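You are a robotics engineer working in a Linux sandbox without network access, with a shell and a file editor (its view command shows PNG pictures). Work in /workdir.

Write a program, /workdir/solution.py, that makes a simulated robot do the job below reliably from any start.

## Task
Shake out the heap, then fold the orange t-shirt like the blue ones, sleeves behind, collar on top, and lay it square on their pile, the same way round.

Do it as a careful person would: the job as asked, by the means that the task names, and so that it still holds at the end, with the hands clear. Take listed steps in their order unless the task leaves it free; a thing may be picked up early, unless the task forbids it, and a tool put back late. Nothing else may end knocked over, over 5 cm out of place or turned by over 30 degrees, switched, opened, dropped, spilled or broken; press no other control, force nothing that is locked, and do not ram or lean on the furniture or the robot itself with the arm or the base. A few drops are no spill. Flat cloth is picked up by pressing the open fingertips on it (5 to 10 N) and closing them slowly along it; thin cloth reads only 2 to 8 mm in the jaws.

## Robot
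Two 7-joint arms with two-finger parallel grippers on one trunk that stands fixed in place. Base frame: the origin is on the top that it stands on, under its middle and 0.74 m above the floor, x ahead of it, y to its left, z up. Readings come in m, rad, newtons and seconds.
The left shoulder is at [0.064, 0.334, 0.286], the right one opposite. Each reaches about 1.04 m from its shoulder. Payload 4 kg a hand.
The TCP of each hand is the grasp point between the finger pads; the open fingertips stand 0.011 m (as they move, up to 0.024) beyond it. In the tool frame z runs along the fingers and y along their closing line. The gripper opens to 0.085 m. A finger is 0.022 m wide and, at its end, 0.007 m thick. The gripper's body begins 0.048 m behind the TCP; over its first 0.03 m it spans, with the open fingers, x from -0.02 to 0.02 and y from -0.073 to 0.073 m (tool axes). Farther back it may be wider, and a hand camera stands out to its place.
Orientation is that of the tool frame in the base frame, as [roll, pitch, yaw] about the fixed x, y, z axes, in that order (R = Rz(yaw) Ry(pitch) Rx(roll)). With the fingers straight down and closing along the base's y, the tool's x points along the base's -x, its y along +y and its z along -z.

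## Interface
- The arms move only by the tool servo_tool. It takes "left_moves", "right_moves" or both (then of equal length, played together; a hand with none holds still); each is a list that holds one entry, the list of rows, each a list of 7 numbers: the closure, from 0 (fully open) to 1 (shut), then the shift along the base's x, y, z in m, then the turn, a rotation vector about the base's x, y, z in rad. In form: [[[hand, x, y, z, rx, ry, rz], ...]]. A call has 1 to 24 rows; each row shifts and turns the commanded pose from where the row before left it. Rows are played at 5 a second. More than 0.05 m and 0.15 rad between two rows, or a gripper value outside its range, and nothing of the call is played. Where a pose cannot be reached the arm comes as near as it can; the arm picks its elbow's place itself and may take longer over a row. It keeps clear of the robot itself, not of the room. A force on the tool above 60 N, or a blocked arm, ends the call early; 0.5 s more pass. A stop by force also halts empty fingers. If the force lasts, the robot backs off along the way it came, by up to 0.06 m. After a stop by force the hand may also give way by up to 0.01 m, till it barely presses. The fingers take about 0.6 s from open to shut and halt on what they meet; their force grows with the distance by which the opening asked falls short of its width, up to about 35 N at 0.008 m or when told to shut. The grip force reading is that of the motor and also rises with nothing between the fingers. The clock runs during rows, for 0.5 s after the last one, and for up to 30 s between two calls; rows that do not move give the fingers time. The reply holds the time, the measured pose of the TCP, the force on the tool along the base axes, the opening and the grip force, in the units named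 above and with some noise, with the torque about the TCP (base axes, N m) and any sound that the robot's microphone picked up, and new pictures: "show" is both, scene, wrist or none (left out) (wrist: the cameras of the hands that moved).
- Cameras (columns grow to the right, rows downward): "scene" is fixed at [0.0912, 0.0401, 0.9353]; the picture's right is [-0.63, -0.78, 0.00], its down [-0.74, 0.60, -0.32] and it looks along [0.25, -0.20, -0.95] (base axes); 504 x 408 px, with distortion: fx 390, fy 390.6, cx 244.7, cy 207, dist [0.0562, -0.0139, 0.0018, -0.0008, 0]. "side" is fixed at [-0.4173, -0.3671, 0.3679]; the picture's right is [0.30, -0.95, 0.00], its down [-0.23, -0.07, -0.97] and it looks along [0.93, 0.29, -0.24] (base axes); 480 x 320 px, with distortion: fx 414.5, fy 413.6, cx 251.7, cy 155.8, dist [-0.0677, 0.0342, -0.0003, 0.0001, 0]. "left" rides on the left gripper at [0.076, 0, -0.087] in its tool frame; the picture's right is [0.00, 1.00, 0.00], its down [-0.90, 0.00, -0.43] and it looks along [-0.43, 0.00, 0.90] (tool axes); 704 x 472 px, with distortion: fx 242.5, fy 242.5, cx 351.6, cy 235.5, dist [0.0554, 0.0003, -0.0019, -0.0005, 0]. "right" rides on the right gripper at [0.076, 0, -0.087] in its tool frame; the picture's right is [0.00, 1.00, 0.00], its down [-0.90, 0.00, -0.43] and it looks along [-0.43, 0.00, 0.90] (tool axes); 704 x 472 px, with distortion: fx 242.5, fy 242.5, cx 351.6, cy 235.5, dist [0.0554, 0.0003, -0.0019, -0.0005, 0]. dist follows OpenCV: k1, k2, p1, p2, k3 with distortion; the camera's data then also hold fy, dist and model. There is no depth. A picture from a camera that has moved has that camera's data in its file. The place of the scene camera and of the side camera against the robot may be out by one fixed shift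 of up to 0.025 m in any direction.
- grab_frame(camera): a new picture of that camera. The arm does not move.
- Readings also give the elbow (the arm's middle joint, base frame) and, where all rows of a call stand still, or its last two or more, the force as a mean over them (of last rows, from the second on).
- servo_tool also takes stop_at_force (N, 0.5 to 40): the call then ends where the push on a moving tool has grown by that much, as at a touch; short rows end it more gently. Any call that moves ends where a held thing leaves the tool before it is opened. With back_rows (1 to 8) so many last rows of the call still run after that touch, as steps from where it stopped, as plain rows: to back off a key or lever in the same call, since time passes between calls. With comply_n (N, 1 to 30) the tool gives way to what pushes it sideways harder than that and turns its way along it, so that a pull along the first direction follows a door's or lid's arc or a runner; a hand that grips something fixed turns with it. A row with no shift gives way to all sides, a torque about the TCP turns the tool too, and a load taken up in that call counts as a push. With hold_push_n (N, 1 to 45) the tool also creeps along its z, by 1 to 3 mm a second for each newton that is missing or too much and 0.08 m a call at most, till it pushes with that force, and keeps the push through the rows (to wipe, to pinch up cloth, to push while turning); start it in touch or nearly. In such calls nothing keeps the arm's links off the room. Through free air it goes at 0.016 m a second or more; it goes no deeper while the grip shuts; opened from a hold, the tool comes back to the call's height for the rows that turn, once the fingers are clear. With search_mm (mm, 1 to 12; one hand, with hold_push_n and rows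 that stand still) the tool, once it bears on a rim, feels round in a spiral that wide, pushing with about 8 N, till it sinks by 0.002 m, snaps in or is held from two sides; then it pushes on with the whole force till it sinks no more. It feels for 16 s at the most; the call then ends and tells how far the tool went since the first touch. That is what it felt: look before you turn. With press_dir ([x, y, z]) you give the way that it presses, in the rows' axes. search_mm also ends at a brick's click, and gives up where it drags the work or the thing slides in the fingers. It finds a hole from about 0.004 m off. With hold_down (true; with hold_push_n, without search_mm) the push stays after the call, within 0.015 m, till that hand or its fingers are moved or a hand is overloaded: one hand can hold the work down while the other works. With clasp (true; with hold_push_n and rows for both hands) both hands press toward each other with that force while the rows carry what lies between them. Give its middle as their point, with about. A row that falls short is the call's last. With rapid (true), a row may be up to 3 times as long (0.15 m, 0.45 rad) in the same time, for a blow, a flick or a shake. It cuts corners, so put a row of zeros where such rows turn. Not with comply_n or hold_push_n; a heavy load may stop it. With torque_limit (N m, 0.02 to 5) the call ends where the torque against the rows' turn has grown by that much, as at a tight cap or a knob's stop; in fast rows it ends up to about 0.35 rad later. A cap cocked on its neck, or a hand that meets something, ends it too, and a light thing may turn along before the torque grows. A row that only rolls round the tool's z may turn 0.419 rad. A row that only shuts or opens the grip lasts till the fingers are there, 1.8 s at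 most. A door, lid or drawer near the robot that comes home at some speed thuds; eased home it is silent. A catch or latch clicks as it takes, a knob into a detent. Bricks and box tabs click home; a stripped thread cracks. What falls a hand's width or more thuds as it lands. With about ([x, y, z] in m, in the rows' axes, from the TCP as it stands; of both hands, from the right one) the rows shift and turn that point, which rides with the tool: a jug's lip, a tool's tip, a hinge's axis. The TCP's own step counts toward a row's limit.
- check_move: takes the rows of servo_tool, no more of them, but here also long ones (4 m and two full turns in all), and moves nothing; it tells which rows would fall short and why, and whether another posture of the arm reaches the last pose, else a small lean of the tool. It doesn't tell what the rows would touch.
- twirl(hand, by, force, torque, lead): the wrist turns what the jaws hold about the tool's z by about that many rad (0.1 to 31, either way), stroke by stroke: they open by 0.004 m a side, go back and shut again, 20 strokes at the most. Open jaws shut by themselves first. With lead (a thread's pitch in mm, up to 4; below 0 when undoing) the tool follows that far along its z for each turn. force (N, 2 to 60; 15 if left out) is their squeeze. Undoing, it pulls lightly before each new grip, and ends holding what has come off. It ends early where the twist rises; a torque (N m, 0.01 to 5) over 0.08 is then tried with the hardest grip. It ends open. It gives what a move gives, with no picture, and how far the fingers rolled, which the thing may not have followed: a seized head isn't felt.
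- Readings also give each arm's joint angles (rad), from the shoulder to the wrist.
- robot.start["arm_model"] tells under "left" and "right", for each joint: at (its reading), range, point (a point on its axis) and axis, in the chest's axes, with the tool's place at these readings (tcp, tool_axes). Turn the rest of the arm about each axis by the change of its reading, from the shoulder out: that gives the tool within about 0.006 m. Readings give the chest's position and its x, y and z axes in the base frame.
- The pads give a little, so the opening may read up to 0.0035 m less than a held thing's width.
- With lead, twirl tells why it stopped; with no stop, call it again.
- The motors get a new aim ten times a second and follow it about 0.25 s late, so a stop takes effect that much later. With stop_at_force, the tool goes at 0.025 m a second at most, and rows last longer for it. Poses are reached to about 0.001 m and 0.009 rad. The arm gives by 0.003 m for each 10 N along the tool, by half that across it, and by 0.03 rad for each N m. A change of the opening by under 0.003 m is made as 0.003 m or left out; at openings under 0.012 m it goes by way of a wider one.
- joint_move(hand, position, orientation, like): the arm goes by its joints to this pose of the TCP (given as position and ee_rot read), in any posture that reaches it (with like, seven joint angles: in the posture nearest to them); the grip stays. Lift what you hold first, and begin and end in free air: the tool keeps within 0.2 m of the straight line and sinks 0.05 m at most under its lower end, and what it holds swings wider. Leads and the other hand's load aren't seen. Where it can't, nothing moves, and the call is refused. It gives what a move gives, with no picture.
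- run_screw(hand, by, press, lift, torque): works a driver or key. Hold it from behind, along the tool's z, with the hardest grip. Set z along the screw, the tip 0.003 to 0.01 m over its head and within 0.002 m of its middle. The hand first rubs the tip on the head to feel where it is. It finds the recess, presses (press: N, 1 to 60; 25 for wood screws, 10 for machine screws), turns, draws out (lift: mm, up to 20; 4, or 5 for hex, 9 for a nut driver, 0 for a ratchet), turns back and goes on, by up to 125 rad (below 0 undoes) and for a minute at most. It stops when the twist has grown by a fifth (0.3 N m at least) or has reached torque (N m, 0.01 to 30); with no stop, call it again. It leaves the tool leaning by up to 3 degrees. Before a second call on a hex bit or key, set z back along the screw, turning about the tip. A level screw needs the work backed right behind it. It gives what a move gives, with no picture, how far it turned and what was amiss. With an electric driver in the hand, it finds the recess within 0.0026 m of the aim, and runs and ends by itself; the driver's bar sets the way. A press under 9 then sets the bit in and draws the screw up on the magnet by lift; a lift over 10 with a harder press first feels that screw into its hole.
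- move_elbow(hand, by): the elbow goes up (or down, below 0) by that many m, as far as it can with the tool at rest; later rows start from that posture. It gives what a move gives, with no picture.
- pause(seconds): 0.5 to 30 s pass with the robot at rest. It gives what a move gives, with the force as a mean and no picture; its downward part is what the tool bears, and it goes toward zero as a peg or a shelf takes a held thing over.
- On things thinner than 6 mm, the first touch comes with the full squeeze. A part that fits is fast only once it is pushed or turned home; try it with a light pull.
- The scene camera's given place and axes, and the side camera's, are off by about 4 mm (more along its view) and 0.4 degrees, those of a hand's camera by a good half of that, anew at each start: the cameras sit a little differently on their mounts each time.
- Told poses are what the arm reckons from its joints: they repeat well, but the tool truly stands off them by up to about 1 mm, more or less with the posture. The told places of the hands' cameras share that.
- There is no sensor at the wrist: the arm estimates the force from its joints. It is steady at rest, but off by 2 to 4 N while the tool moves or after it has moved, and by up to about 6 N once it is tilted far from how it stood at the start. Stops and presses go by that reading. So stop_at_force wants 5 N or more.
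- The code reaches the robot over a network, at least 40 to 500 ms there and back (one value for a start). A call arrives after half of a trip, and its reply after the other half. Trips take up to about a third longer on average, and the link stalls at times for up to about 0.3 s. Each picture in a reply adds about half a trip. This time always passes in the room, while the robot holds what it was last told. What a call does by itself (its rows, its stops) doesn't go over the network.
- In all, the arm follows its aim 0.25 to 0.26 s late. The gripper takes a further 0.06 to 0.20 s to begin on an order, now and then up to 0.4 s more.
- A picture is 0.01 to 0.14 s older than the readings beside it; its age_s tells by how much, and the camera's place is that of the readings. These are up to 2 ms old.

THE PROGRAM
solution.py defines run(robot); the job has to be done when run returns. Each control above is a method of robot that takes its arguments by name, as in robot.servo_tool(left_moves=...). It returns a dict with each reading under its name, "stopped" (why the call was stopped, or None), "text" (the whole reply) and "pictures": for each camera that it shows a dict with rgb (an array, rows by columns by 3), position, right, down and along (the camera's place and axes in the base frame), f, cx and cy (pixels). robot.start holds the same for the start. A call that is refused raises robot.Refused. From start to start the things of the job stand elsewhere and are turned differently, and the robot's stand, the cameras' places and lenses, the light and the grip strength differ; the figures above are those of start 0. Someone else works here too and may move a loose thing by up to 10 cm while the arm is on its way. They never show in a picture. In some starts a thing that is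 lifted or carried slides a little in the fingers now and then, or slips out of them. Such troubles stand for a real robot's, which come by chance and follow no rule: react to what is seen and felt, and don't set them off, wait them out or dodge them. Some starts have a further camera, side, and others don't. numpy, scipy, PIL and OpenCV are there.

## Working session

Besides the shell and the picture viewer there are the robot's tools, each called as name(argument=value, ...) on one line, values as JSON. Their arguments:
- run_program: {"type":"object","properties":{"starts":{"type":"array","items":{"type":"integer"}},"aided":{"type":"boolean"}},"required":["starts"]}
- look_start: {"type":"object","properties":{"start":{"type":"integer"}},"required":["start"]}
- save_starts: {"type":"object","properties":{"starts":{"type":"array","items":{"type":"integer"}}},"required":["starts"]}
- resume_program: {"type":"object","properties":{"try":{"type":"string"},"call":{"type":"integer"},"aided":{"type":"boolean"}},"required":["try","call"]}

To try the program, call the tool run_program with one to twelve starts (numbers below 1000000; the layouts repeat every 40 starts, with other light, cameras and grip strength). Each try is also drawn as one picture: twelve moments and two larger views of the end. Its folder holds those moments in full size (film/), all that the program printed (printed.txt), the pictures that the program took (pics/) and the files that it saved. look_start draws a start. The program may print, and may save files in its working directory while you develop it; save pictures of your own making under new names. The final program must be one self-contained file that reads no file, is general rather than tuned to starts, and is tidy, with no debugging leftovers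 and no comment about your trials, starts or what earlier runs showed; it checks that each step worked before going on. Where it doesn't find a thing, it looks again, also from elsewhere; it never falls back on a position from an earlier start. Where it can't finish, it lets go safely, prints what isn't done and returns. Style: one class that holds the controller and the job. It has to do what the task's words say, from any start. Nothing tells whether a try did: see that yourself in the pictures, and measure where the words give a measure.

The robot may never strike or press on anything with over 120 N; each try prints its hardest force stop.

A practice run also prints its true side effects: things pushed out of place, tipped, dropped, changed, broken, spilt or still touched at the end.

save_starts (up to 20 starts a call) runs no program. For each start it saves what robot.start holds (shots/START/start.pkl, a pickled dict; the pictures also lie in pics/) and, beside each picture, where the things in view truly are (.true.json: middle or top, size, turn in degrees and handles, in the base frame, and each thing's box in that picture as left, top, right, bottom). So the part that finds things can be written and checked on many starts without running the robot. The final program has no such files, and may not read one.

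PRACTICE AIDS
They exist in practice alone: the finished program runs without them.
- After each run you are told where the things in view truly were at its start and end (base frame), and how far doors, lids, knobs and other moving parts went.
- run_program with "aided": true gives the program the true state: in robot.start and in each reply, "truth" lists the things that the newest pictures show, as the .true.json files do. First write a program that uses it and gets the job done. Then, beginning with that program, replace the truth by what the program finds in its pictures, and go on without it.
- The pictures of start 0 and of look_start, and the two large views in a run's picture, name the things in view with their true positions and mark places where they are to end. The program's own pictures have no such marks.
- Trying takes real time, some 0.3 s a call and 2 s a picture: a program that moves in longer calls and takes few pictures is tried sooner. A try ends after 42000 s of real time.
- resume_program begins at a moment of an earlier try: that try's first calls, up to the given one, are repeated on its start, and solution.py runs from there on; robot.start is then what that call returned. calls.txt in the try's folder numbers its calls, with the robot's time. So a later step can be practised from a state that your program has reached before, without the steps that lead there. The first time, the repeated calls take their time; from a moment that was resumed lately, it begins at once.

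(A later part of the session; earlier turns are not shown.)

```bash
cd /workdir; cat dev/p/3_vision.py
```

```text
    # Seeing

    def view(self, camera, height=None):
        """Take a picture, redraw it from above and sort its colours."""
        picture = self.robot.grab_frame(camera=camera)["pictures"][camera]
        eye = np.array(picture["position"], float)
        level = self.ground(GRID) + 0.005 if height is None else np.full(GRID.shape[:2], height)
        rays = np.dstack([GRID, level]) - eye
        x, y, depth = (rays @ np.array(picture[axis]) for axis in ("right", "down", "along"))
        x, y = x / np.maximum(depth, 0.01), y / np.maximum(depth, 0.01)
        k1, k2, p1, p2, k3 = picture.get("dist", np.zeros(5))
        r2 = np.minimum(x * x + y * y, 4)
        scale = 1 + r2 * (k1 + r2 * (k2 + r2 * k3))
        column = (x * scale + 2 * p1 * x * y + p2 * (r2 + 2 * x * x)) * picture["f"] + picture["cx"]
        row = ((y * scale + 2 * p2 * x * y + p1 * (r2 + 2 * y * y))
               * picture.get("fy", picture["f"]) + picture["cy"])
        rows, columns = picture["rgb"].shape[:2]
        seen = (r2 < 4) & (column > 2) & (column < columns - 3) & (row > 2) & (row < rows - 3)
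        seen &= ~self.hidden(camera, eye, rays[::4, ::4])
        if height is None:
            for z in (PILE_HEIGHT / 2, PILE_HEIGHT):
                passes = eye[XY] + rays[..., XY] * (z - eye[Z]) / rays[..., 2:]
                seen &= (level > z) | (self.pile_distance(passes) > -0.003)
        rgb = cv2.remap(picture["rgb"], column.astype(np.float32), row.astype(np.float32),
                        cv2.INTER_LINEAR)

        shade = np.log(cv2.GaussianBlur(rgb, (3, 3), 0) + 8.0)
        colour = np.dstack([shade[..., 0] - shade[..., 1], shade[..., 2] - shade[..., 1],
                            shade[..., 1]])
        green = seen & (colour[..., 0] < -0.06) & (colour[..., 1] < 0.02) & (shade[..., 1] > 4)
        if green.sum() < 500:
            green = np.ones_like(seen)
        tint = self.tint.setdefault(camera, np.median(colour[green][:, :2], 0))
        red, blue, light = np.moveaxis(colour - [*tint, np.median(colour[green][:, 2])], -1, 0)
        warmth = red - blue
        seen &= ~grown(despeckled((light < -0.6) & (abs(warmth) < 0.3), 0.004), 0.004)
        return View(rgb, warmth, seen, table=seen & (abs(red) < 0.11) & (abs(blue) < 0.11),
                    orange=seen & (warmth > 0.42), blue=seen & (warmth < -0.2),
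                    white=seen & (abs(warmth) <= 0.42) & (red > 0.08) & (light > 0.2))

    def hidden(self, camera, eye, rays):
        """The cells that the robot hides from a camera."""
        balls = [STAND]
        for hand in HANDS:
            arm = np.c_[self.limbs(hand, self.at[hand]), ARM_RADII]
            balls.append(arm[len(HAND_BALLS):] if hand == camera else arm)
        balls = np.concatenate(balls)
        offsets = balls[:, :3] - eye
        along = unit(rays) @ offsets.T
        blocked = (along > 0) & ((offsets ** 2).sum(1) - along ** 2 < balls[:, 3] ** 2)
        return np.kron(blocked.any(-1), np.ones((4, 4), bool))

    def hold_camera_over(self, centre, points=None, height=0.55):
        """Bring a hand's camera over a place and park the other hand. Returns the hand."""
        choices = []
        for hand, turn, tilt, drop in itertools.product(
                HANDS, np.arange(-1.5, 1.6, 0.5), (0, 0.2), (0, 0.05, 0.1, 0.15)):
            yaw = heading(centre - SHOULDER[hand][XY]) + turn
            ahead = towards(yaw)
            goal = pose(centre + ahead * ((height - drop) * np.tan(0.13 - tilt) - 0.076 + 0.087 * tilt),
                        height - drop - 0.087 - 0.076 * tilt, yaw, -ahead * tilt)
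            depth = 0 if points is None else np.ptp(points @ ahead)
            cost = (self.strain(hand, goal[None])[0] + 12 * drop + 3 * tilt + 8 * depth
                    + 0.3 * abs(turn) + self.tangle_with_parked(hand, goal))
            choices.append((cost, hand, goal))
        _, hand, goal = min(choices, key=lambda choice: choice[0])
        self.travel({hand: goal, OTHER[hand]: self.parked(OTHER[hand])})
        for each in HANDS:
            self.square_arm(each)
        self.play({hand: [self.at[hand]]})
        return hand

    def tangle_with_parked(self, hand, goal):
        poses = {hand: goal, OTHER[hand]: self.parked(OTHER[hand])}
        return self.crowding(poses["left"][None], poses["right"][None])[0, 0]

    def survey(self):
        """Find the table top, the heap and the pile."""
        for hand in HANDS:
            self.square_arm(hand)
        for reach, spread in ((0.38, 0.28), (0.3, 0.2), (0.42, 0.4)):
            self.travel({hand: pose((reach, spread * SIDE[hand]), 0.44) for hand in HANDS})
            self.play({"left": [self.at["left"]]})
            views = [self.view(hand, 0.0) for hand in HANDS]
            self.travel({hand: self.parked(hand) for hand in HANDS})
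            views.append(self.view("scene", 0.0))
            parts = [largest(despeckled(view.table, 0.012)) for view in views]
            top = hull(np.any(parts, 0) | (norm(GRID, axis=-1) < 0.06))
            heap, pile = (max((largest(despeckled(getattr(view, colour) & top, 0.006))
                               for view in views), key=area) for colour in ("orange", "blue"))
            if area(heap) > 0.003 and area(pile) > 0.003:
                self.edge_distance = CELL * (ndimage.distance_transform_edt(top)
                                             - ndimage.distance_transform_edt(~top))
                self.ease = {hand: self.ease_map(hand) for hand in HANDS}
                self.centre = GRID[heap].mean(0)
                if self.find_pile(GRID[pile].mean(0)):
                    return
        raise Setback("the heap or the pile is not to be seen")

    def find_pile(self, near):
        """Measure the pile from straight above, unless a part of it is covered.

        Its print lies at the end of the fold, opposite the collar.
        """
        for _ in range(3):
            view = self.view(self.hold_camera_over(near, height=0.48), PILE_HEIGHT - 0.006)
            blue = self.blue_mask(view)
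            if area(blue) < 0.003:
                continue
            centre, sides, angle = cv2.minAreaRect(GRID[blue].astype(np.float32))
            centre, offset = np.array(centre), norm(centre - near)
            near = centre
            star = largest(despeckled(view.white & hull(blue), 0.004))
            if offset < 0.04:
                if not (star.any() and 0.175 < min(sides) < 0.21 < max(sides) < 0.26):
                    return False
                collar = towards(np.radians(angle + 90 * (sides[1] > sides[0])))
                collar *= np.sign(collar @ (centre - GRID[star].mean(0)))
                self.pile = Pile(centre, collar, np.sort(sides))
                self.places.clear()
                return True
        return False

    def pile_distance(self, points):
        """How far points lie outside the pile; negative on it."""
        if self.pile is None:
            return np.ones(points.shape[:-1])
        beyond = abs(local(self.pile.centre, self.pile.collar, points)) - self.pile.size / 2
        return norm(np.maximum(beyond, 0), axis=-1) + np.minimum(beyond.max(-1), 0)

    def ground(self, points):
        return PILE_HEIGHT * (self.pile_distance(points) < 0)

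    def shirt_mask(self, view):
        """The shirt, and its print if that shows."""
        orange = despeckled(view.orange & (self.edge_distance > -0.004), 0.002)
        labels, count = ndimage.label(despeckled(view.white & hull(largest(orange)), 0.002))
        star = np.zeros_like(orange)
        for label in range(1, count + 1):
            patch = labels == label
            rim = grown(patch, 0.008) & ~grown(patch, 0.002)
            if rim.any() and orange[rim].mean() > 0.4 and view.blue[rim].mean() < 0.08:
                star |= patch
        mask = largest(orange | (grown(star, 0.004) & hull(largest(orange))))
        return ndimage.binary_fill_holes(mask), star

    def look(self, expected=None, height=None):
        """Find the shirt, from more than one place if a part of it is out of sight."""
        centre = self.centre if expected is None else expected.mean(0)
        merged = None
        for attempt in range(5):
            view = self.view(self.hold_camera_over(centre, expected), height)
            if not attempt and self.pile_has_moved(view):
                self.find_pile(GRID[self.blue_mask(view)].mean(0))
                view = self.view(self.hold_camera_over(centre, expected), height)
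            if merged is not None:
                fill = view.seen & ~merged.seen
                view = View(np.where(fill[..., None], view.rgb, merged.rgb),
                            *(np.where(fill, new, old) for new, old in zip(view[1:], merged[1:])))
            mask, star = self.shirt_mask(view)
            if area(mask) < 0.004:
                merged, expected = None, None
                centre = np.array([0.28, 0.2 * (attempt % 3 - 1)])
                continue
            unseen = grown(mask, 0.006) & ~view.seen & (UPRIGHT_DISTANCE > 0.09)
            self.centre = GRID[mask].mean(0)
            if merged is not None or (area(unseen) < 2e-4 and norm(self.centre - centre) < 0.1):
                outline = GRID[mask & ~ndimage.binary_erosion(mask)]
                return Cloth(mask, GRID[mask], outline, star, view)
            if norm(self.centre - centre) < 0.1:
                merged, centre = view, (GRID[unseen].mean(0) + self.centre) / 2
            else:
                centre = self.centre
        raise Setback("the shirt is not to be seen")

    def blue_mask(self, view):
        return largest(despeckled(view.blue & (self.edge_distance > 0), 0.004))

    def pile_has_moved(self, view):
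        distance = self.pile_distance(GRID)
        return area(self.blue_mask(view)) > 0.003 and (
            area(self.blue_mask(view) & (distance > 0.045)) > 0.001
            or area(despeckled(view.table & (distance < -0.025), 0.004)) > 0.001)

    def still_there(self, cloth, hand, point):
        """Whether a hovering hand sees the shirt where it lay before."""
        view = self.view(hand)
        inside = ~grown(~cloth.mask, 0.02) & (norm(GRID - point, axis=-1) < 0.2)
        return area(despeckled(inside & (view.table | view.blue), 0.004)) < 0.0005

    # Recognising how the shirt lies

    @staticmethod
    def thumbnail(mask, spot, ahead):
        """A coarse picture of a mask around a cell, with a direction upward."""
        axes = 4 * np.array([-left_of(ahead), ahead])[:, ::-1].T
        warp = np.c_[axes, np.array(spot)[::-1] - axes @ [39.5, 39.5]]
        flags = cv2.INTER_LINEAR | cv2.WARP_INVERSE_MAP
        soft = cv2.blur(mask.astype(np.float32), (5, 5))
        return cv2.warpAffine(soft, warp, (80, 80), flags=flags).ravel()

    def folded_shapes(self):
        """The outlines of the shirt folded once, along any line, and where that line is."""
        pictures, layouts = [], []
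        for normal in towards(np.radians(np.arange(0, 360, 5))):
            extent = (OUTLINE @ normal).max()
            for flap in np.arange(0, extent - normal @ (0, LENGTH / 2), 0.015):
                origin = normal * (extent - flap)
                outline = local(origin, normal, OUTLINE) / CELL
                picture = np.zeros((280, 480), np.uint8)
                for mirror in (1, -1):
                    cells = outline * (-1, mirror) + (240, 280)
                    cv2.fillPoly(picture, [np.int32(cells * 16)], 1, shift=4)
                moments = cv2.moments(picture)
                row, column = np.array([moments["m01"], moments["m10"]]) / moments["m00"]
                pictures.append(self.thumbnail(picture, (row, column), np.array([1.0, 0.0])))
                layouts.append((origin, normal, np.array([240 - column, row - 280]) * CELL))
        return np.array(pictures), layouts

    def recognise(self, cloth, drag):
        """Match the shirt, just laid down along a direction, to one folded once.

        Its corners and its cuffs, left before right as seen from above, are None where one
        is covered, and so is the face that is up where the flap may cover the print.
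        """
        pictures, layouts = self.shapes
        centre = cloth.points.mean(0)
        aheads = towards(heading(drag) + np.radians(np.arange(-20, 21, 2.5)))
        seen = np.array([self.thumbnail(cloth.mask, (centre - GRID[0, 0]) / CELL, ahead)
                         for ahead in aheads])
        common = pictures @ seen.T
        match = common / ((pictures ** 2).sum(1)[:, None] + (seen ** 2).sum(1) - common)
        starred = area(cloth.star) > 0.0003
        if starred:
            stars = np.array([self.folded(layout, STAR) for layout in layouts])
            found = local(centre, aheads, GRID[cloth.star].mean(0))
            match -= np.maximum(cdist(stars, found) - 0.045, 0)
        index, turn = np.unravel_index(match.argmax(), match.shape)
        origin, normal, _ = layout = layouts[index]

        def at(point):
            return place(centre, aheads[turn], self.folded(layout, point))

        def covered(point):
            twin = point - 2 * ((point - origin) @ normal) * normal
            return cv2.pointPolygonTest(OUTLINE.astype(np.float32), tuple(twin), True)

        def landmarks(points, least, most):
            found = []
            for point in points:
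                inside = point + 0.06 * unit(np.array([0, 0.23]) - point)
                tip = self.tip_near(cloth, at(point), unit(at(point) - at(inside)))
                if tip is None or covered(point) > 0.028:
                    return None
                found.append(tip)
            return found if least < norm(found[0] - found[1]) < most else None

        face_up = None if covered(STAR) > 0 else False
        if starred or self.print_peeps_out(cloth):
            face_up = bool((STAR - origin) @ normal < 0.02)
        return Shape(match[index, turn], face_up,
                     landmarks(CORNERS, 0.27, 0.345), landmarks(CUFFS, 0.15, 0.5))

    def print_peeps_out(self, cloth):
        inside = ~grown(~cloth.mask, 0.008) & (self.edge_distance > 0.02) & ~cloth.view.table
        warmth = cloth.view.warmth[inside & cloth.view.seen]
        return np.sum(warmth < 0.55 * np.median(warmth)) >= 6

    @staticmethod
    def folded(layout, points):
        """Where points of the flat shirt come to lie, from the middle of the folded one."""
        origin, normal, middle = layout
        points = local(origin, normal, points)
        points[..., 1] = -abs(points[..., 1])
        return points - middle

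    @staticmethod
    def tip_near(cloth, point, outward):
        """The point of the outline that sticks out farthest near a place, if it is a tip."""
        near = cloth.outline[norm(cloth.outline - point, axis=1) < 0.055]
        if not len(near):
            return None
        tip = near[np.argmax(near @ outward)]
        sharp = area(norm(cloth.points - tip, axis=1) < 0.03) < 0.38 * np.pi * 0.03 ** 2
        return tip if sharp else None

    def fit_flat(self, cloth, collar):
        """Bend the outline of the flat shirt onto the one seen.

        Returns the middle of the hem, the direction to the collar and the share of
        the outline, sleeves aside, that is where it should be.
        """
        samples = np.concatenate([
            np.linspace(a, b, int(norm(b - a) / 0.006), endpoint=False)
            for a, b in zip(OUTLINE, np.roll(OUTLINE, -1, 0))])
        x, y = abs(samples[:, 0]), samples[:, 1]
        samples = samples[(y < 0.22) | (x < 0.115)]

        def basis(points):
            x, y = points[:, 0], points[:, 1] - LENGTH / 2
            return np.c_[np.ones_like(x), x, y, 5 * x * y, 5 * y * y]

        start = place(cloth.points.mean(0), collar, samples - (0, 0.21))
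        rigid = np.linalg.lstsq(basis(samples), start, rcond=None)[0]
        terms, stiffness = rigid, np.diag([0, 0.02, 0.02, 0.05, 0.05])
        for reach in np.geomspace(0.04, 0.008, 40):
            guess = basis(samples) @ terms
            distances = cdist(guess, cloth.outline)
            nearest, miss = cloth.outline[distances.argmin(1)], distances.min(1)
            visible = (lookup(self.edge_distance, guess) > 0.004) & lookup(cloth.view.seen, guess)
            weighted = basis(samples).T * visible / (1 + (miss / reach) ** 4)
            prior = terms * [[1], [1], [1], [0], [0]]
            terms = np.linalg.solve(weighted @ basis(samples) + stiffness,
                                    weighted @ nearest + stiffness @ prior)
        hem, waist, neck = basis(np.array([(0, 0), (0, 0.13), (0, LENGTH)])) @ terms
        ahead = unit(neck - waist)
        sizes = norm(terms[1:3], axis=1)
        share = np.mean(miss[visible] < 0.012) * (0.9 < sizes.min() and sizes.max() < 1.1)
        return Flat(neck + ahead * ((hem - neck) @ ahead), ahead, share)

    @staticmethod
    def fit_strip(cloth, flat):
        """The axes of the shirt with its sides folded in, and the share of it that is even."""
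        x, y = local(flat.hem, flat.ahead, cloth.points).T
        rows = np.linspace(y.min() + 0.04, y.max() - 0.07, 14)
        edges = np.array([np.percentile(x[abs(y - row) < 0.004], (0, 100)) for row in rows])
        slope, offset = np.polyfit(rows, edges.mean(1), 1)
        hem = np.percentile(y, 2) - 0.004
        even = abs(np.ptp(edges, axis=1) - 2 * FOLD_LINE - 0.006) < 0.028
        return Flat(place(flat.hem, flat.ahead, (offset + slope * hem, hem)),
                    unit(place(0, flat.ahead, (slope, 1))),
                    even.mean() * (abs(y.max() - hem - LENGTH) < 0.04))
```

```bash
cd /workdir; cat dev/p/4_plan.py dev/p/5_hand.py
```

```text
    # Planning

    def footing(self, points):
        """A penalty for fingertips at the table's edge, at the pile's edge or by the stand."""
        from_pile = self.pile_distance(points)
        return (excess(0.008 - lookup(self.edge_distance, points), 0.005)
                + excess(np.minimum(0.02 - from_pile, from_pile + 0.018), 0.002)
                + excess(0.07 - lookup(UPRIGHT_DISTANCE, points), 0.005))

    def clutter(self, points):
        """A penalty for cloth that would not lie on free table, a slight one if only just."""
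        gaps = np.array([lookup(self.edge_distance, points), points[..., 0] + 0.04,
                         np.maximum(self.pile_distance(points), -0.05),
                         1.5 * (lookup(UPRIGHT_DISTANCE, points) - 0.058)])
        return (excess(0.018 - gaps, 0.012) + excess(0.11 - gaps, 0.09)).sum(0)

    @staticmethod
    def sweep(spot, grasps):
        """From the point of a pinch to the middle of the open jaws."""
        across = left_of(towards(grasps[..., YAW]))
        outward = np.sign(across @ towards(spot.out))[..., None] * across
        return outward * spot.at_edge * spot.gap / 2

    def grasps(self, hand, spot):
        """Poses in which a hand can end a pinch, the best few either way round, and costs."""
        turn, tilt, shift, flip = np.array(list(itertools.product(
            np.linspace(-1, 1, 7) * (0.3 if spot.at_edge else 0.9), np.linspace(-0.48, 0.48, 9),
            (0, 0.012, 0.026), (0, np.pi)))).T
        arm = heading(spot.point - SHOULDER[hand][XY])
        yaw = arm + wrap(spot.out + spot.at_edge * np.pi / 2 + turn + flip - arm)
        points = spot.point - shift[:, None] * towards(spot.out)
        lean = towards(yaw) * tilt[:, None]
        z = self.ground(points) + 0.0255 * np.cos(tilt) + 0.008 * abs(tilt)
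        poses = moved(np.zeros((len(yaw), 7)), points + 0.022 * lean, z, yaw, lean)
        middle, jaw = points + self.sweep(spot, poses), left_of(towards(yaw)) * spot.gap / 2
        costs = (self.strain(hand, poses) + 12 * tilt ** 2 + (shift / 0.012) ** 2
                 + (15 if spot.at_edge else 3) * turn ** 2
                 + self.footing(middle + jaw) + self.footing(middle - jaw)
                 + 200 * (self.ground(middle + jaw) != self.ground(middle - jaw)))
        best = [np.argsort(np.where(flip == way, costs, np.inf))[:16] for way in (0, np.pi)]
        return [(poses[chosen], costs[chosen]) for chosen in best]

    def grasp_choices(self, spots):
        """The best grasps of the hands on their spots, for each way round of the hands."""
        options = [self.grasps(hand, spots[hand]) if hand in spots
                   else [(self.parked(hand)[None], np.zeros(1))] for hand in HANDS]
        for (left, left_costs), (right, right_costs) in itertools.product(*options):
            costs = left_costs[:, None] + right_costs + self.crowding(left, right)
            first, second = np.unravel_index(costs.argmin(), costs.shape)
            yield costs.min(), {"left": left[first], "right": right[second]}

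    def plan(self, spots, choices, ways):
        """Choose hands and grasps for spots, and the best of some choices of what follows.

        `choices(hands)` lists costs and choices; `ways(spots, grasps, choice)` gives the
        hands' ways for one of them.
        """
        options = []
        for hands in itertools.permutations(HANDS, len(spots)):
            taken = dict(zip(hands, spots))
            options += [(cost + extra, taken, grasps, choice)
                        for cost, grasps in self.grasp_choices(taken)
                        for extra, choice in choices(hands)]
        best = Plan(IMPOSSIBLE, None, None, None)
        for cost, taken, grasps, choice in sorted(options, key=lambda option: option[0])[:40]:
            if cost < best.cost - 0.5:
                cost += self.route(ways(taken, grasps, choice), grasps)[0]
                if cost < best.cost:
                    best = Plan(cost, taken, grasps, choice)
        return best

    def rate_lays(self, hold, hands):
        """Lays all over the table with rough costs: of the room, of later pinches, of the lay."""
        ends = GRID[::8, ::8][(self.edge_distance[::8, ::8] > 0.02) & (GRID[::8, ::8, 0] > 0.04)]
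        index, angle, sides = (part.ravel() for part in np.meshgrid(
            np.arange(len(ends)), np.radians(np.arange(0, 360, 7.5)), np.arange(len(hold.sides))))
        side, room = np.array(hold.sides, float)[sides].T
        end, drag = ends[index], towards(angle)

        def at(x, y):
            return place(end, drag, np.c_[x * side, np.full(len(side), y)])

        def reach(level, places):
            cost = sum(lookup(self.ease[hand][level], places[hand]) for hand in places)
            if level == 0:
                cost += sum(np.minimum(self.footing(point), 30) for point in places.values())
            return cost + (tangle(places["left"], places["right"]) if len(places) == 2 else 0)

        clutter = self.clutter(GRID)
        for half, front, rear, weight in hold.boxes:
            for x, y in itertools.product(np.linspace(-half, half, int(half / 0.025) + 2),
                                          np.linspace(front, rear, int((front - rear) / 0.05) + 2)):
                room += weight * lookup(clutter, at(x, y))
            keep = room < room.min() + 60
            end, drag, side, room = end[keep], drag[keep], side[keep], room[keep]
        later = sum(np.min([reach(0, dict(zip(order, (at(*pair.first), at(*pair.second)))))
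                            for order in ORDERS[:2 - pair.handed]], 0) for pair in hold.pairs)
        effort = sum(reach(level, {hand: at(x * hold.span, -back)
                                   for hand, x in zip(hands, (-0.5, 0.5))}) / 2
                     for level, back in ((2, hold.drop + 0.02), (1, hold.drop / 2), (0, 0)))
        return Lay(end, drag, side), room, later, effort

    def later_cost(self, hold, lay):
        """The cost of the pinches that follow a lay, if the shirt lands a little askew."""
        total = 0
        for pair, skew in itertools.product(hold.pairs, (-0.06, 0.06)):
            points = np.array(pair[:2])
            outs = [pair.out] * 2 if pair.out else points - points.mean(0)
            points, outs = (place(0, towards(heading(lay.drag) + skew), np.multiply(part, (lay.side, 1)))
                            for part in (points, outs))
            spots = [Spot(lay.end + point, heading(out), bool(pair.out), 0.045)
                     for point, out in zip(points, outs)]
            total += min(50, *(cost for order in ORDERS[:2 - pair.handed]
                               for cost, _ in self.grasp_choices(dict(zip(order, spots))))) / 2
        return total

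    def lay_places(self, hold, hands):
        """The best few lays with their costs, the first hand holding the first point."""
        if (hold, hands) not in self.places:
            lays, room, later, effort = self.rate_lays(hold, hands)

            def unlike(index):
                return (norm(lays.end - lays.end[index], axis=1) + abs(lays.side - lays.side[index])
                        + 0.2 * norm(lays.drag - lays.drag[index], axis=1))

            rough, exact = room + later + effort, np.full(len(room), np.inf)
            for count in range(30):
                best = rough.argmin()
                if rough[best] > exact.min() + 12 - count:
                    break
                exact[best] = room[best] + effort[best] + self.later_cost(
                    hold, Lay(*(part[best] for part in lays)))
                rough[unlike(best) < 0.025 + 0.03 * (exact[best] < rough[best] + 6)] = np.inf
            self.places[hold, hands] = [
                (exact[index] - effort[index], Lay(*(part[index] for part in lays)))
                for index in np.argsort(exact)[:7] if np.isfinite(exact[index])]
        return self.places[hold, hands]

    @staticmethod
    def hang_poses(spots, grasps, lay, span, splay, path):
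        """Poses along a lay, whose path lists the distance back, the height and the pitch.

        The hands turn so that what they hold points outward, and ahead by `splay`; without
        it they turn with the line between them.
        """
        back, z, pitch = np.array(path).T
        ways = {}
        for hand, x in zip(spots, (-lay.side, lay.side)):
            grasp = grasps[hand]
            points = place(lay.end, lay.drag, np.c_[np.full(len(back), x * span / 2), -back])
            if len(spots) == 2:
                line = SIDE[hand] * (grasp[XY] - grasps[OTHER[hand]][XY])
                turn = bearing(-x * SIDE[hand] * left_of(lay.drag)) - bearing(line)
            else:
                turn = np.diff(heading(np.array([grasp[XY], lay.end]) - SHOULDER[hand][XY]))[0]
            if splay is not None:
                out = heading(lay.drag) - x * (np.pi / 2 - splay)
                turn += np.clip(wrap(out - spots[hand].out - turn), -1.2, 1.2)
            arm = heading(points - SHOULDER[hand][XY])
            yaw = np.clip(grasp[YAW] + turn, arm - YAW_RANGE + 0.3, arm + YAW_RANGE - 0.3)
            ways[hand] = moved(np.zeros((len(back), 7)), points, z, yaw, pitch[:, None] * lay.drag)
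        return ways

    @staticmethod
    def carry(starts, goals):
        """Ways that lift what the hands hold and turn it about its middle to new poses."""
        shares, rises = np.array([(0, 0.12), (0.1, 0.5), (0.3, 0.85), (0.55, 1), (0.8, 1), (1, 1)]).T
        middles = np.array([np.mean([poses[hand][XY] for hand in goals], 0)
                            for poses in (starts, goals)])
        ways = {}
        for hand, goal in goals.items():
            start = starts[hand]
            arms = SIDE[hand] * (np.array([start[XY], goal[XY]]) - middles)
            arms = (np.interp(shares, (0, 1), norm(arms, axis=1))[:, None]
                    * towards(np.interp(shares, (0, 1), bearing(arms))))
            ways[hand] = moved(start + shares[:, None] * (goal - start),
                               middles[0] + shares[:, None] * (middles[1] - middles[0])
                               + SIDE[hand] * arms, start[Z] + rises * (goal[Z] - start[Z]))
        return ways

    # Handling the cloth

    def approach(self, goals):
        """Bring hands over their goals, squaring the arms while the hands are still apart."""
        poses = {hand: self.parked(hand) for hand in HANDS}
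        for hand, goal in goals.items():
            aside = (0, 0.05 * SIDE[hand] * (len(goals) - 1))
            poses[hand] = moved(goal, goal[XY] + aside, 0.19)
        self.travel(poses, fixed_end=False)
        for hand in goals:
            self.square_arm(hand)
        self.move({hand: [moved(goal, z=goal[Z] + 0.1)] for hand, goal in goals.items()})

    def touch_down(self, goals):
        """Lower open hands to their goals, or till they bear on something."""
        goals = dict(goals)
        while goals and self.play({hand: [goal] for hand, goal in goals.items()},
                                  step=0.02, stop_at_force=12):
            del goals[max(goals, key=lambda hand: self.reading[hand + "_force"][2])]

    def pinch(self, cloth, plan):
        """Press the open fingertips on the cloth and close them along it."""
        if plan.spots is None:
            raise Setback("the shirt lies out of reach")
        spots, grasps = dict(plan.spots), dict(plan.grasps)
        for attempt in range(3):
            starts = {}
            for hand, spot in spots.items():
                grasp = grasps[hand]
                rise = (fingertip(spot.gap) + 0.002 - 0.0255) * np.cos(norm(grasp[LEAN]))
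                starts[hand] = moved(grasp, grasp[XY] + self.sweep(spot, grasp), grasp[Z] + rise,
                                     gap=spot.gap)
            if attempt == 0:
                self.approach(starts)
                if not all(self.still_there(cloth, hand, spots[hand].point) for hand in spots):
                    if area(self.look(cloth.outline).mask ^ cloth.mask) > 0.25 * area(cloth.mask):
                        raise Setback("the shirt has been moved")
                    self.approach(starts)
                self.last = None
            self.move({hand: [moved(start, z=start[Z] + 0.045)] for hand, start in starts.items()})
            self.touch_down(starts)
            self.move({hand: self.closing(starts[hand], grasps[hand], self.at[hand][Z])
                       for hand in spots})
            spots = {hand: spot._replace(gap=spot.gap + 0.012)
                     for hand, spot in spots.items() if not self.holds(hand)}
            if not spots:
                return
            self.move({hand: [moved(self.at[hand], z=self.at[hand][Z] + rise, gap=spot.gap)
                              for rise in (0.01, 0.02, 0.045)] for hand, spot in spots.items()})
            for hand, spot in spots.items():
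                grasps[hand] = moved(grasps[hand], grasps[hand][XY] - 0.01 * towards(spot.out))
        raise Setback("the fingers found no cloth")

    @staticmethod
    def closing(start, grasp, z):
        """The way of a pinch. The hand rises as the closing fingers grow longer.

        It sways a little, because rows that only work the grip last much longer.
        """
        shares = np.array([0.2, 0.4, 0.6, 0.8, 1, 1, 1])
        way = start + shares[:, None] * (grasp - start)
        way[:5, XY] += 0.0008 * np.outer((-1, 1, -1, 1, -1), towards(grasp[YAW]))
        return moved(way, z=z + np.sqrt(shares) * (grasp[Z] - start[Z]))

    def release(self, aways, gap=0.036):
        """Open hands a little and draw them off the cloth, each by its own way."""
        steps = ((0, 0.0015, 1 / 3), (0, 0.003, 2 / 3), (0, 0.0045, 1), (0.3, 0.01, 1),
                 (0.6, 0.017, 1), (1, 0.06, 1), (1, 0.1, 1))
        self.play({hand: [moved(self.at[hand], self.at[hand][XY] + share * away,
                                self.at[hand][Z] + rise, gap=opening * gap)
                          for share, rise, opening in steps] for hand, away in aways.items()})

    def follow(self, ways, step=0.047):
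        """Take what the hands hold along their ways, and over the pile where they cross it."""
        ways = subdivided(self.at, self.route(ways)[1], step, 0.14)
        for way in ways.values():
            floor = np.interp(self.pile_distance(way[:, XY]), (0.03, 0.065), (PILE_HEIGHT + 0.032, 0))
            way[:, Z] = np.maximum(way[:, Z], floor)
        self.move(ways)

    def stretch(self, limit):
        """Part the hands till the cloth between them is just taut. Returns their distance."""
        while True:
            line = self.at["left"][XY] - self.at["right"][XY]
            forces = np.subtract(self.reading["right_force"], self.reading["left_force"])
            slack = 3.5 - forces[XY] @ unit(line) / 2
            widen = min(0.012 if slack > 0 else slack / 600, limit - norm(line))
            if abs(widen) > 0.003:
                self.move({hand: [moved(here, here[XY] + SIDE[hand] * unit(line) * widen / 2)]
                           for hand, here in self.at.items()})
            if widen < 0.012:
                return norm(self.at["left"][XY] - self.at["right"][XY])

    def shake(self, hands):
        z = self.at[hands[0]][Z]
        top = np.clip(0.5, z, z + 0.05)
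        self.move({hand: [moved(self.at[hand], z=height)
                          for height in (top, top - 0.11, top, top - 0.11, z)] for hand in hands},
                  step=0.13)

    @staticmethod
    def drag_path(drop):
        return [(drop + 0.02, drop + 0.08, 0), (drop - 0.08, drop - 0.03, 0),
                (drop / 2 - 0.02, drop / 2 + 0.015, 0.1), (0.04, 0.06, 0.3), (0, 0.032, 0.3)]

    def plan_lay(self, hold, spots):
        def ways(spots, grasps, lay):
            down = self.hang_poses(spots, grasps, lay, hold.span, hold.splay,
                                   self.drag_path(hold.drop))
            up = self.carry(grasps, {hand: way[0] for hand, way in down.items()})
            return {hand: np.vstack([up[hand][1::2], down[hand][1:]]) for hand in spots}

        def choices(hands):
            return [(cost + 6 * sum(laid.lay is lay for laid in self.lays), lay)
                    for cost, lay in self.lay_places(hold, hands)]

        return self.plan(spots, choices, ways)

    def lay(self, cloth, hold, plan):
        """Pick the shirt up, shake it out and drag it down. Returns it as it then lies."""
        self.lays.append(Laid(hold, plan.choice))
        self.pinch(cloth, plan)
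        hands, lay, path = list(plan.spots), plan.choice, self.drag_path(hold.drop)
        span = min(norm(self.at[hands[0]][XY] - self.at[hands[-1]][XY]), hold.span)
        hung = self.hang_poses(plan.spots, plan.grasps, lay, span, hold.splay, path)
        self.follow(self.carry(self.at, {hand: way[0] for hand, way in hung.items()}))
        self.raise_elbows()
        if hold != BY_THE_SHOULDERS:
            if len(hands) == 2:
                span = self.stretch(hold.span)
            self.shake(hands)
        down = self.hang_poses(plan.spots, plan.grasps, lay, span, hold.splay, path[1:])
        inward = {hand: 0.005 * unit(lay.end - way[-1, XY]) for hand, way in down.items()}
        for hand in hands:
            down[hand][-1, XY] += inward[hand]
        self.follow(down)
        self.release({hand: 0.012 * lay.drag + inward[hand] for hand in hands})
        self.last = self.lays[-1]
        return self.look(place(lay.end, lay.drag, [
            (x, y) for x in (-hold.span / 2, hold.span / 2) for y in (0.02, -hold.drop)]))

    def let_go(self, lay_out=True):
        """Bring down whatever the hands still hold, and open them."""
        hands = [hand for hand in HANDS if self.holds(hand)]
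        empty = [hand for hand in HANDS if hand not in hands]
        if empty:
            self.play({hand: [moved(self.at[hand], z=self.at[hand][Z] + rise, gap=0.05)
                              for rise in (0.01, 0.02, 0.05)] for hand in empty})
        if hands:
            if lay_out and len(hands) == 1 and self.at[hands[0]][Z] > 0.09:
                self.drag_down(hands[0])
            places = np.array([self.at[hand][XY] for hand in hands])
            z = 0.04 + PILE_HEIGHT * (self.pile_distance(places).min() < 0.04)
            self.play(self.route({hand: [moved(self.at[hand], z=z, lean=(0, 0))]
                                  for hand in hands})[1])
            self.release(dict.fromkeys(hands, np.zeros(2)), gap=0.06)

    def drag_down(self, hand):
        """Lay the shirt that hangs from one hand out on free table."""
        try:
            self.travel({OTHER[hand]: self.parked(OTHER[hand])})
            lay = self.lay_places(BY_ONE_TIP, (hand,))[0][1]
            way = self.hang_poses({hand: None}, self.at, lay, 0, None,
                                  self.drag_path(BY_ONE_TIP.drop))[hand]
            self.follow({hand: np.vstack([self.carry(self.at, {hand: way[0]})[hand], way[1:]])})
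            self.centre = lay.end - 0.2 * lay.drag
        except Setback:
            pass
```

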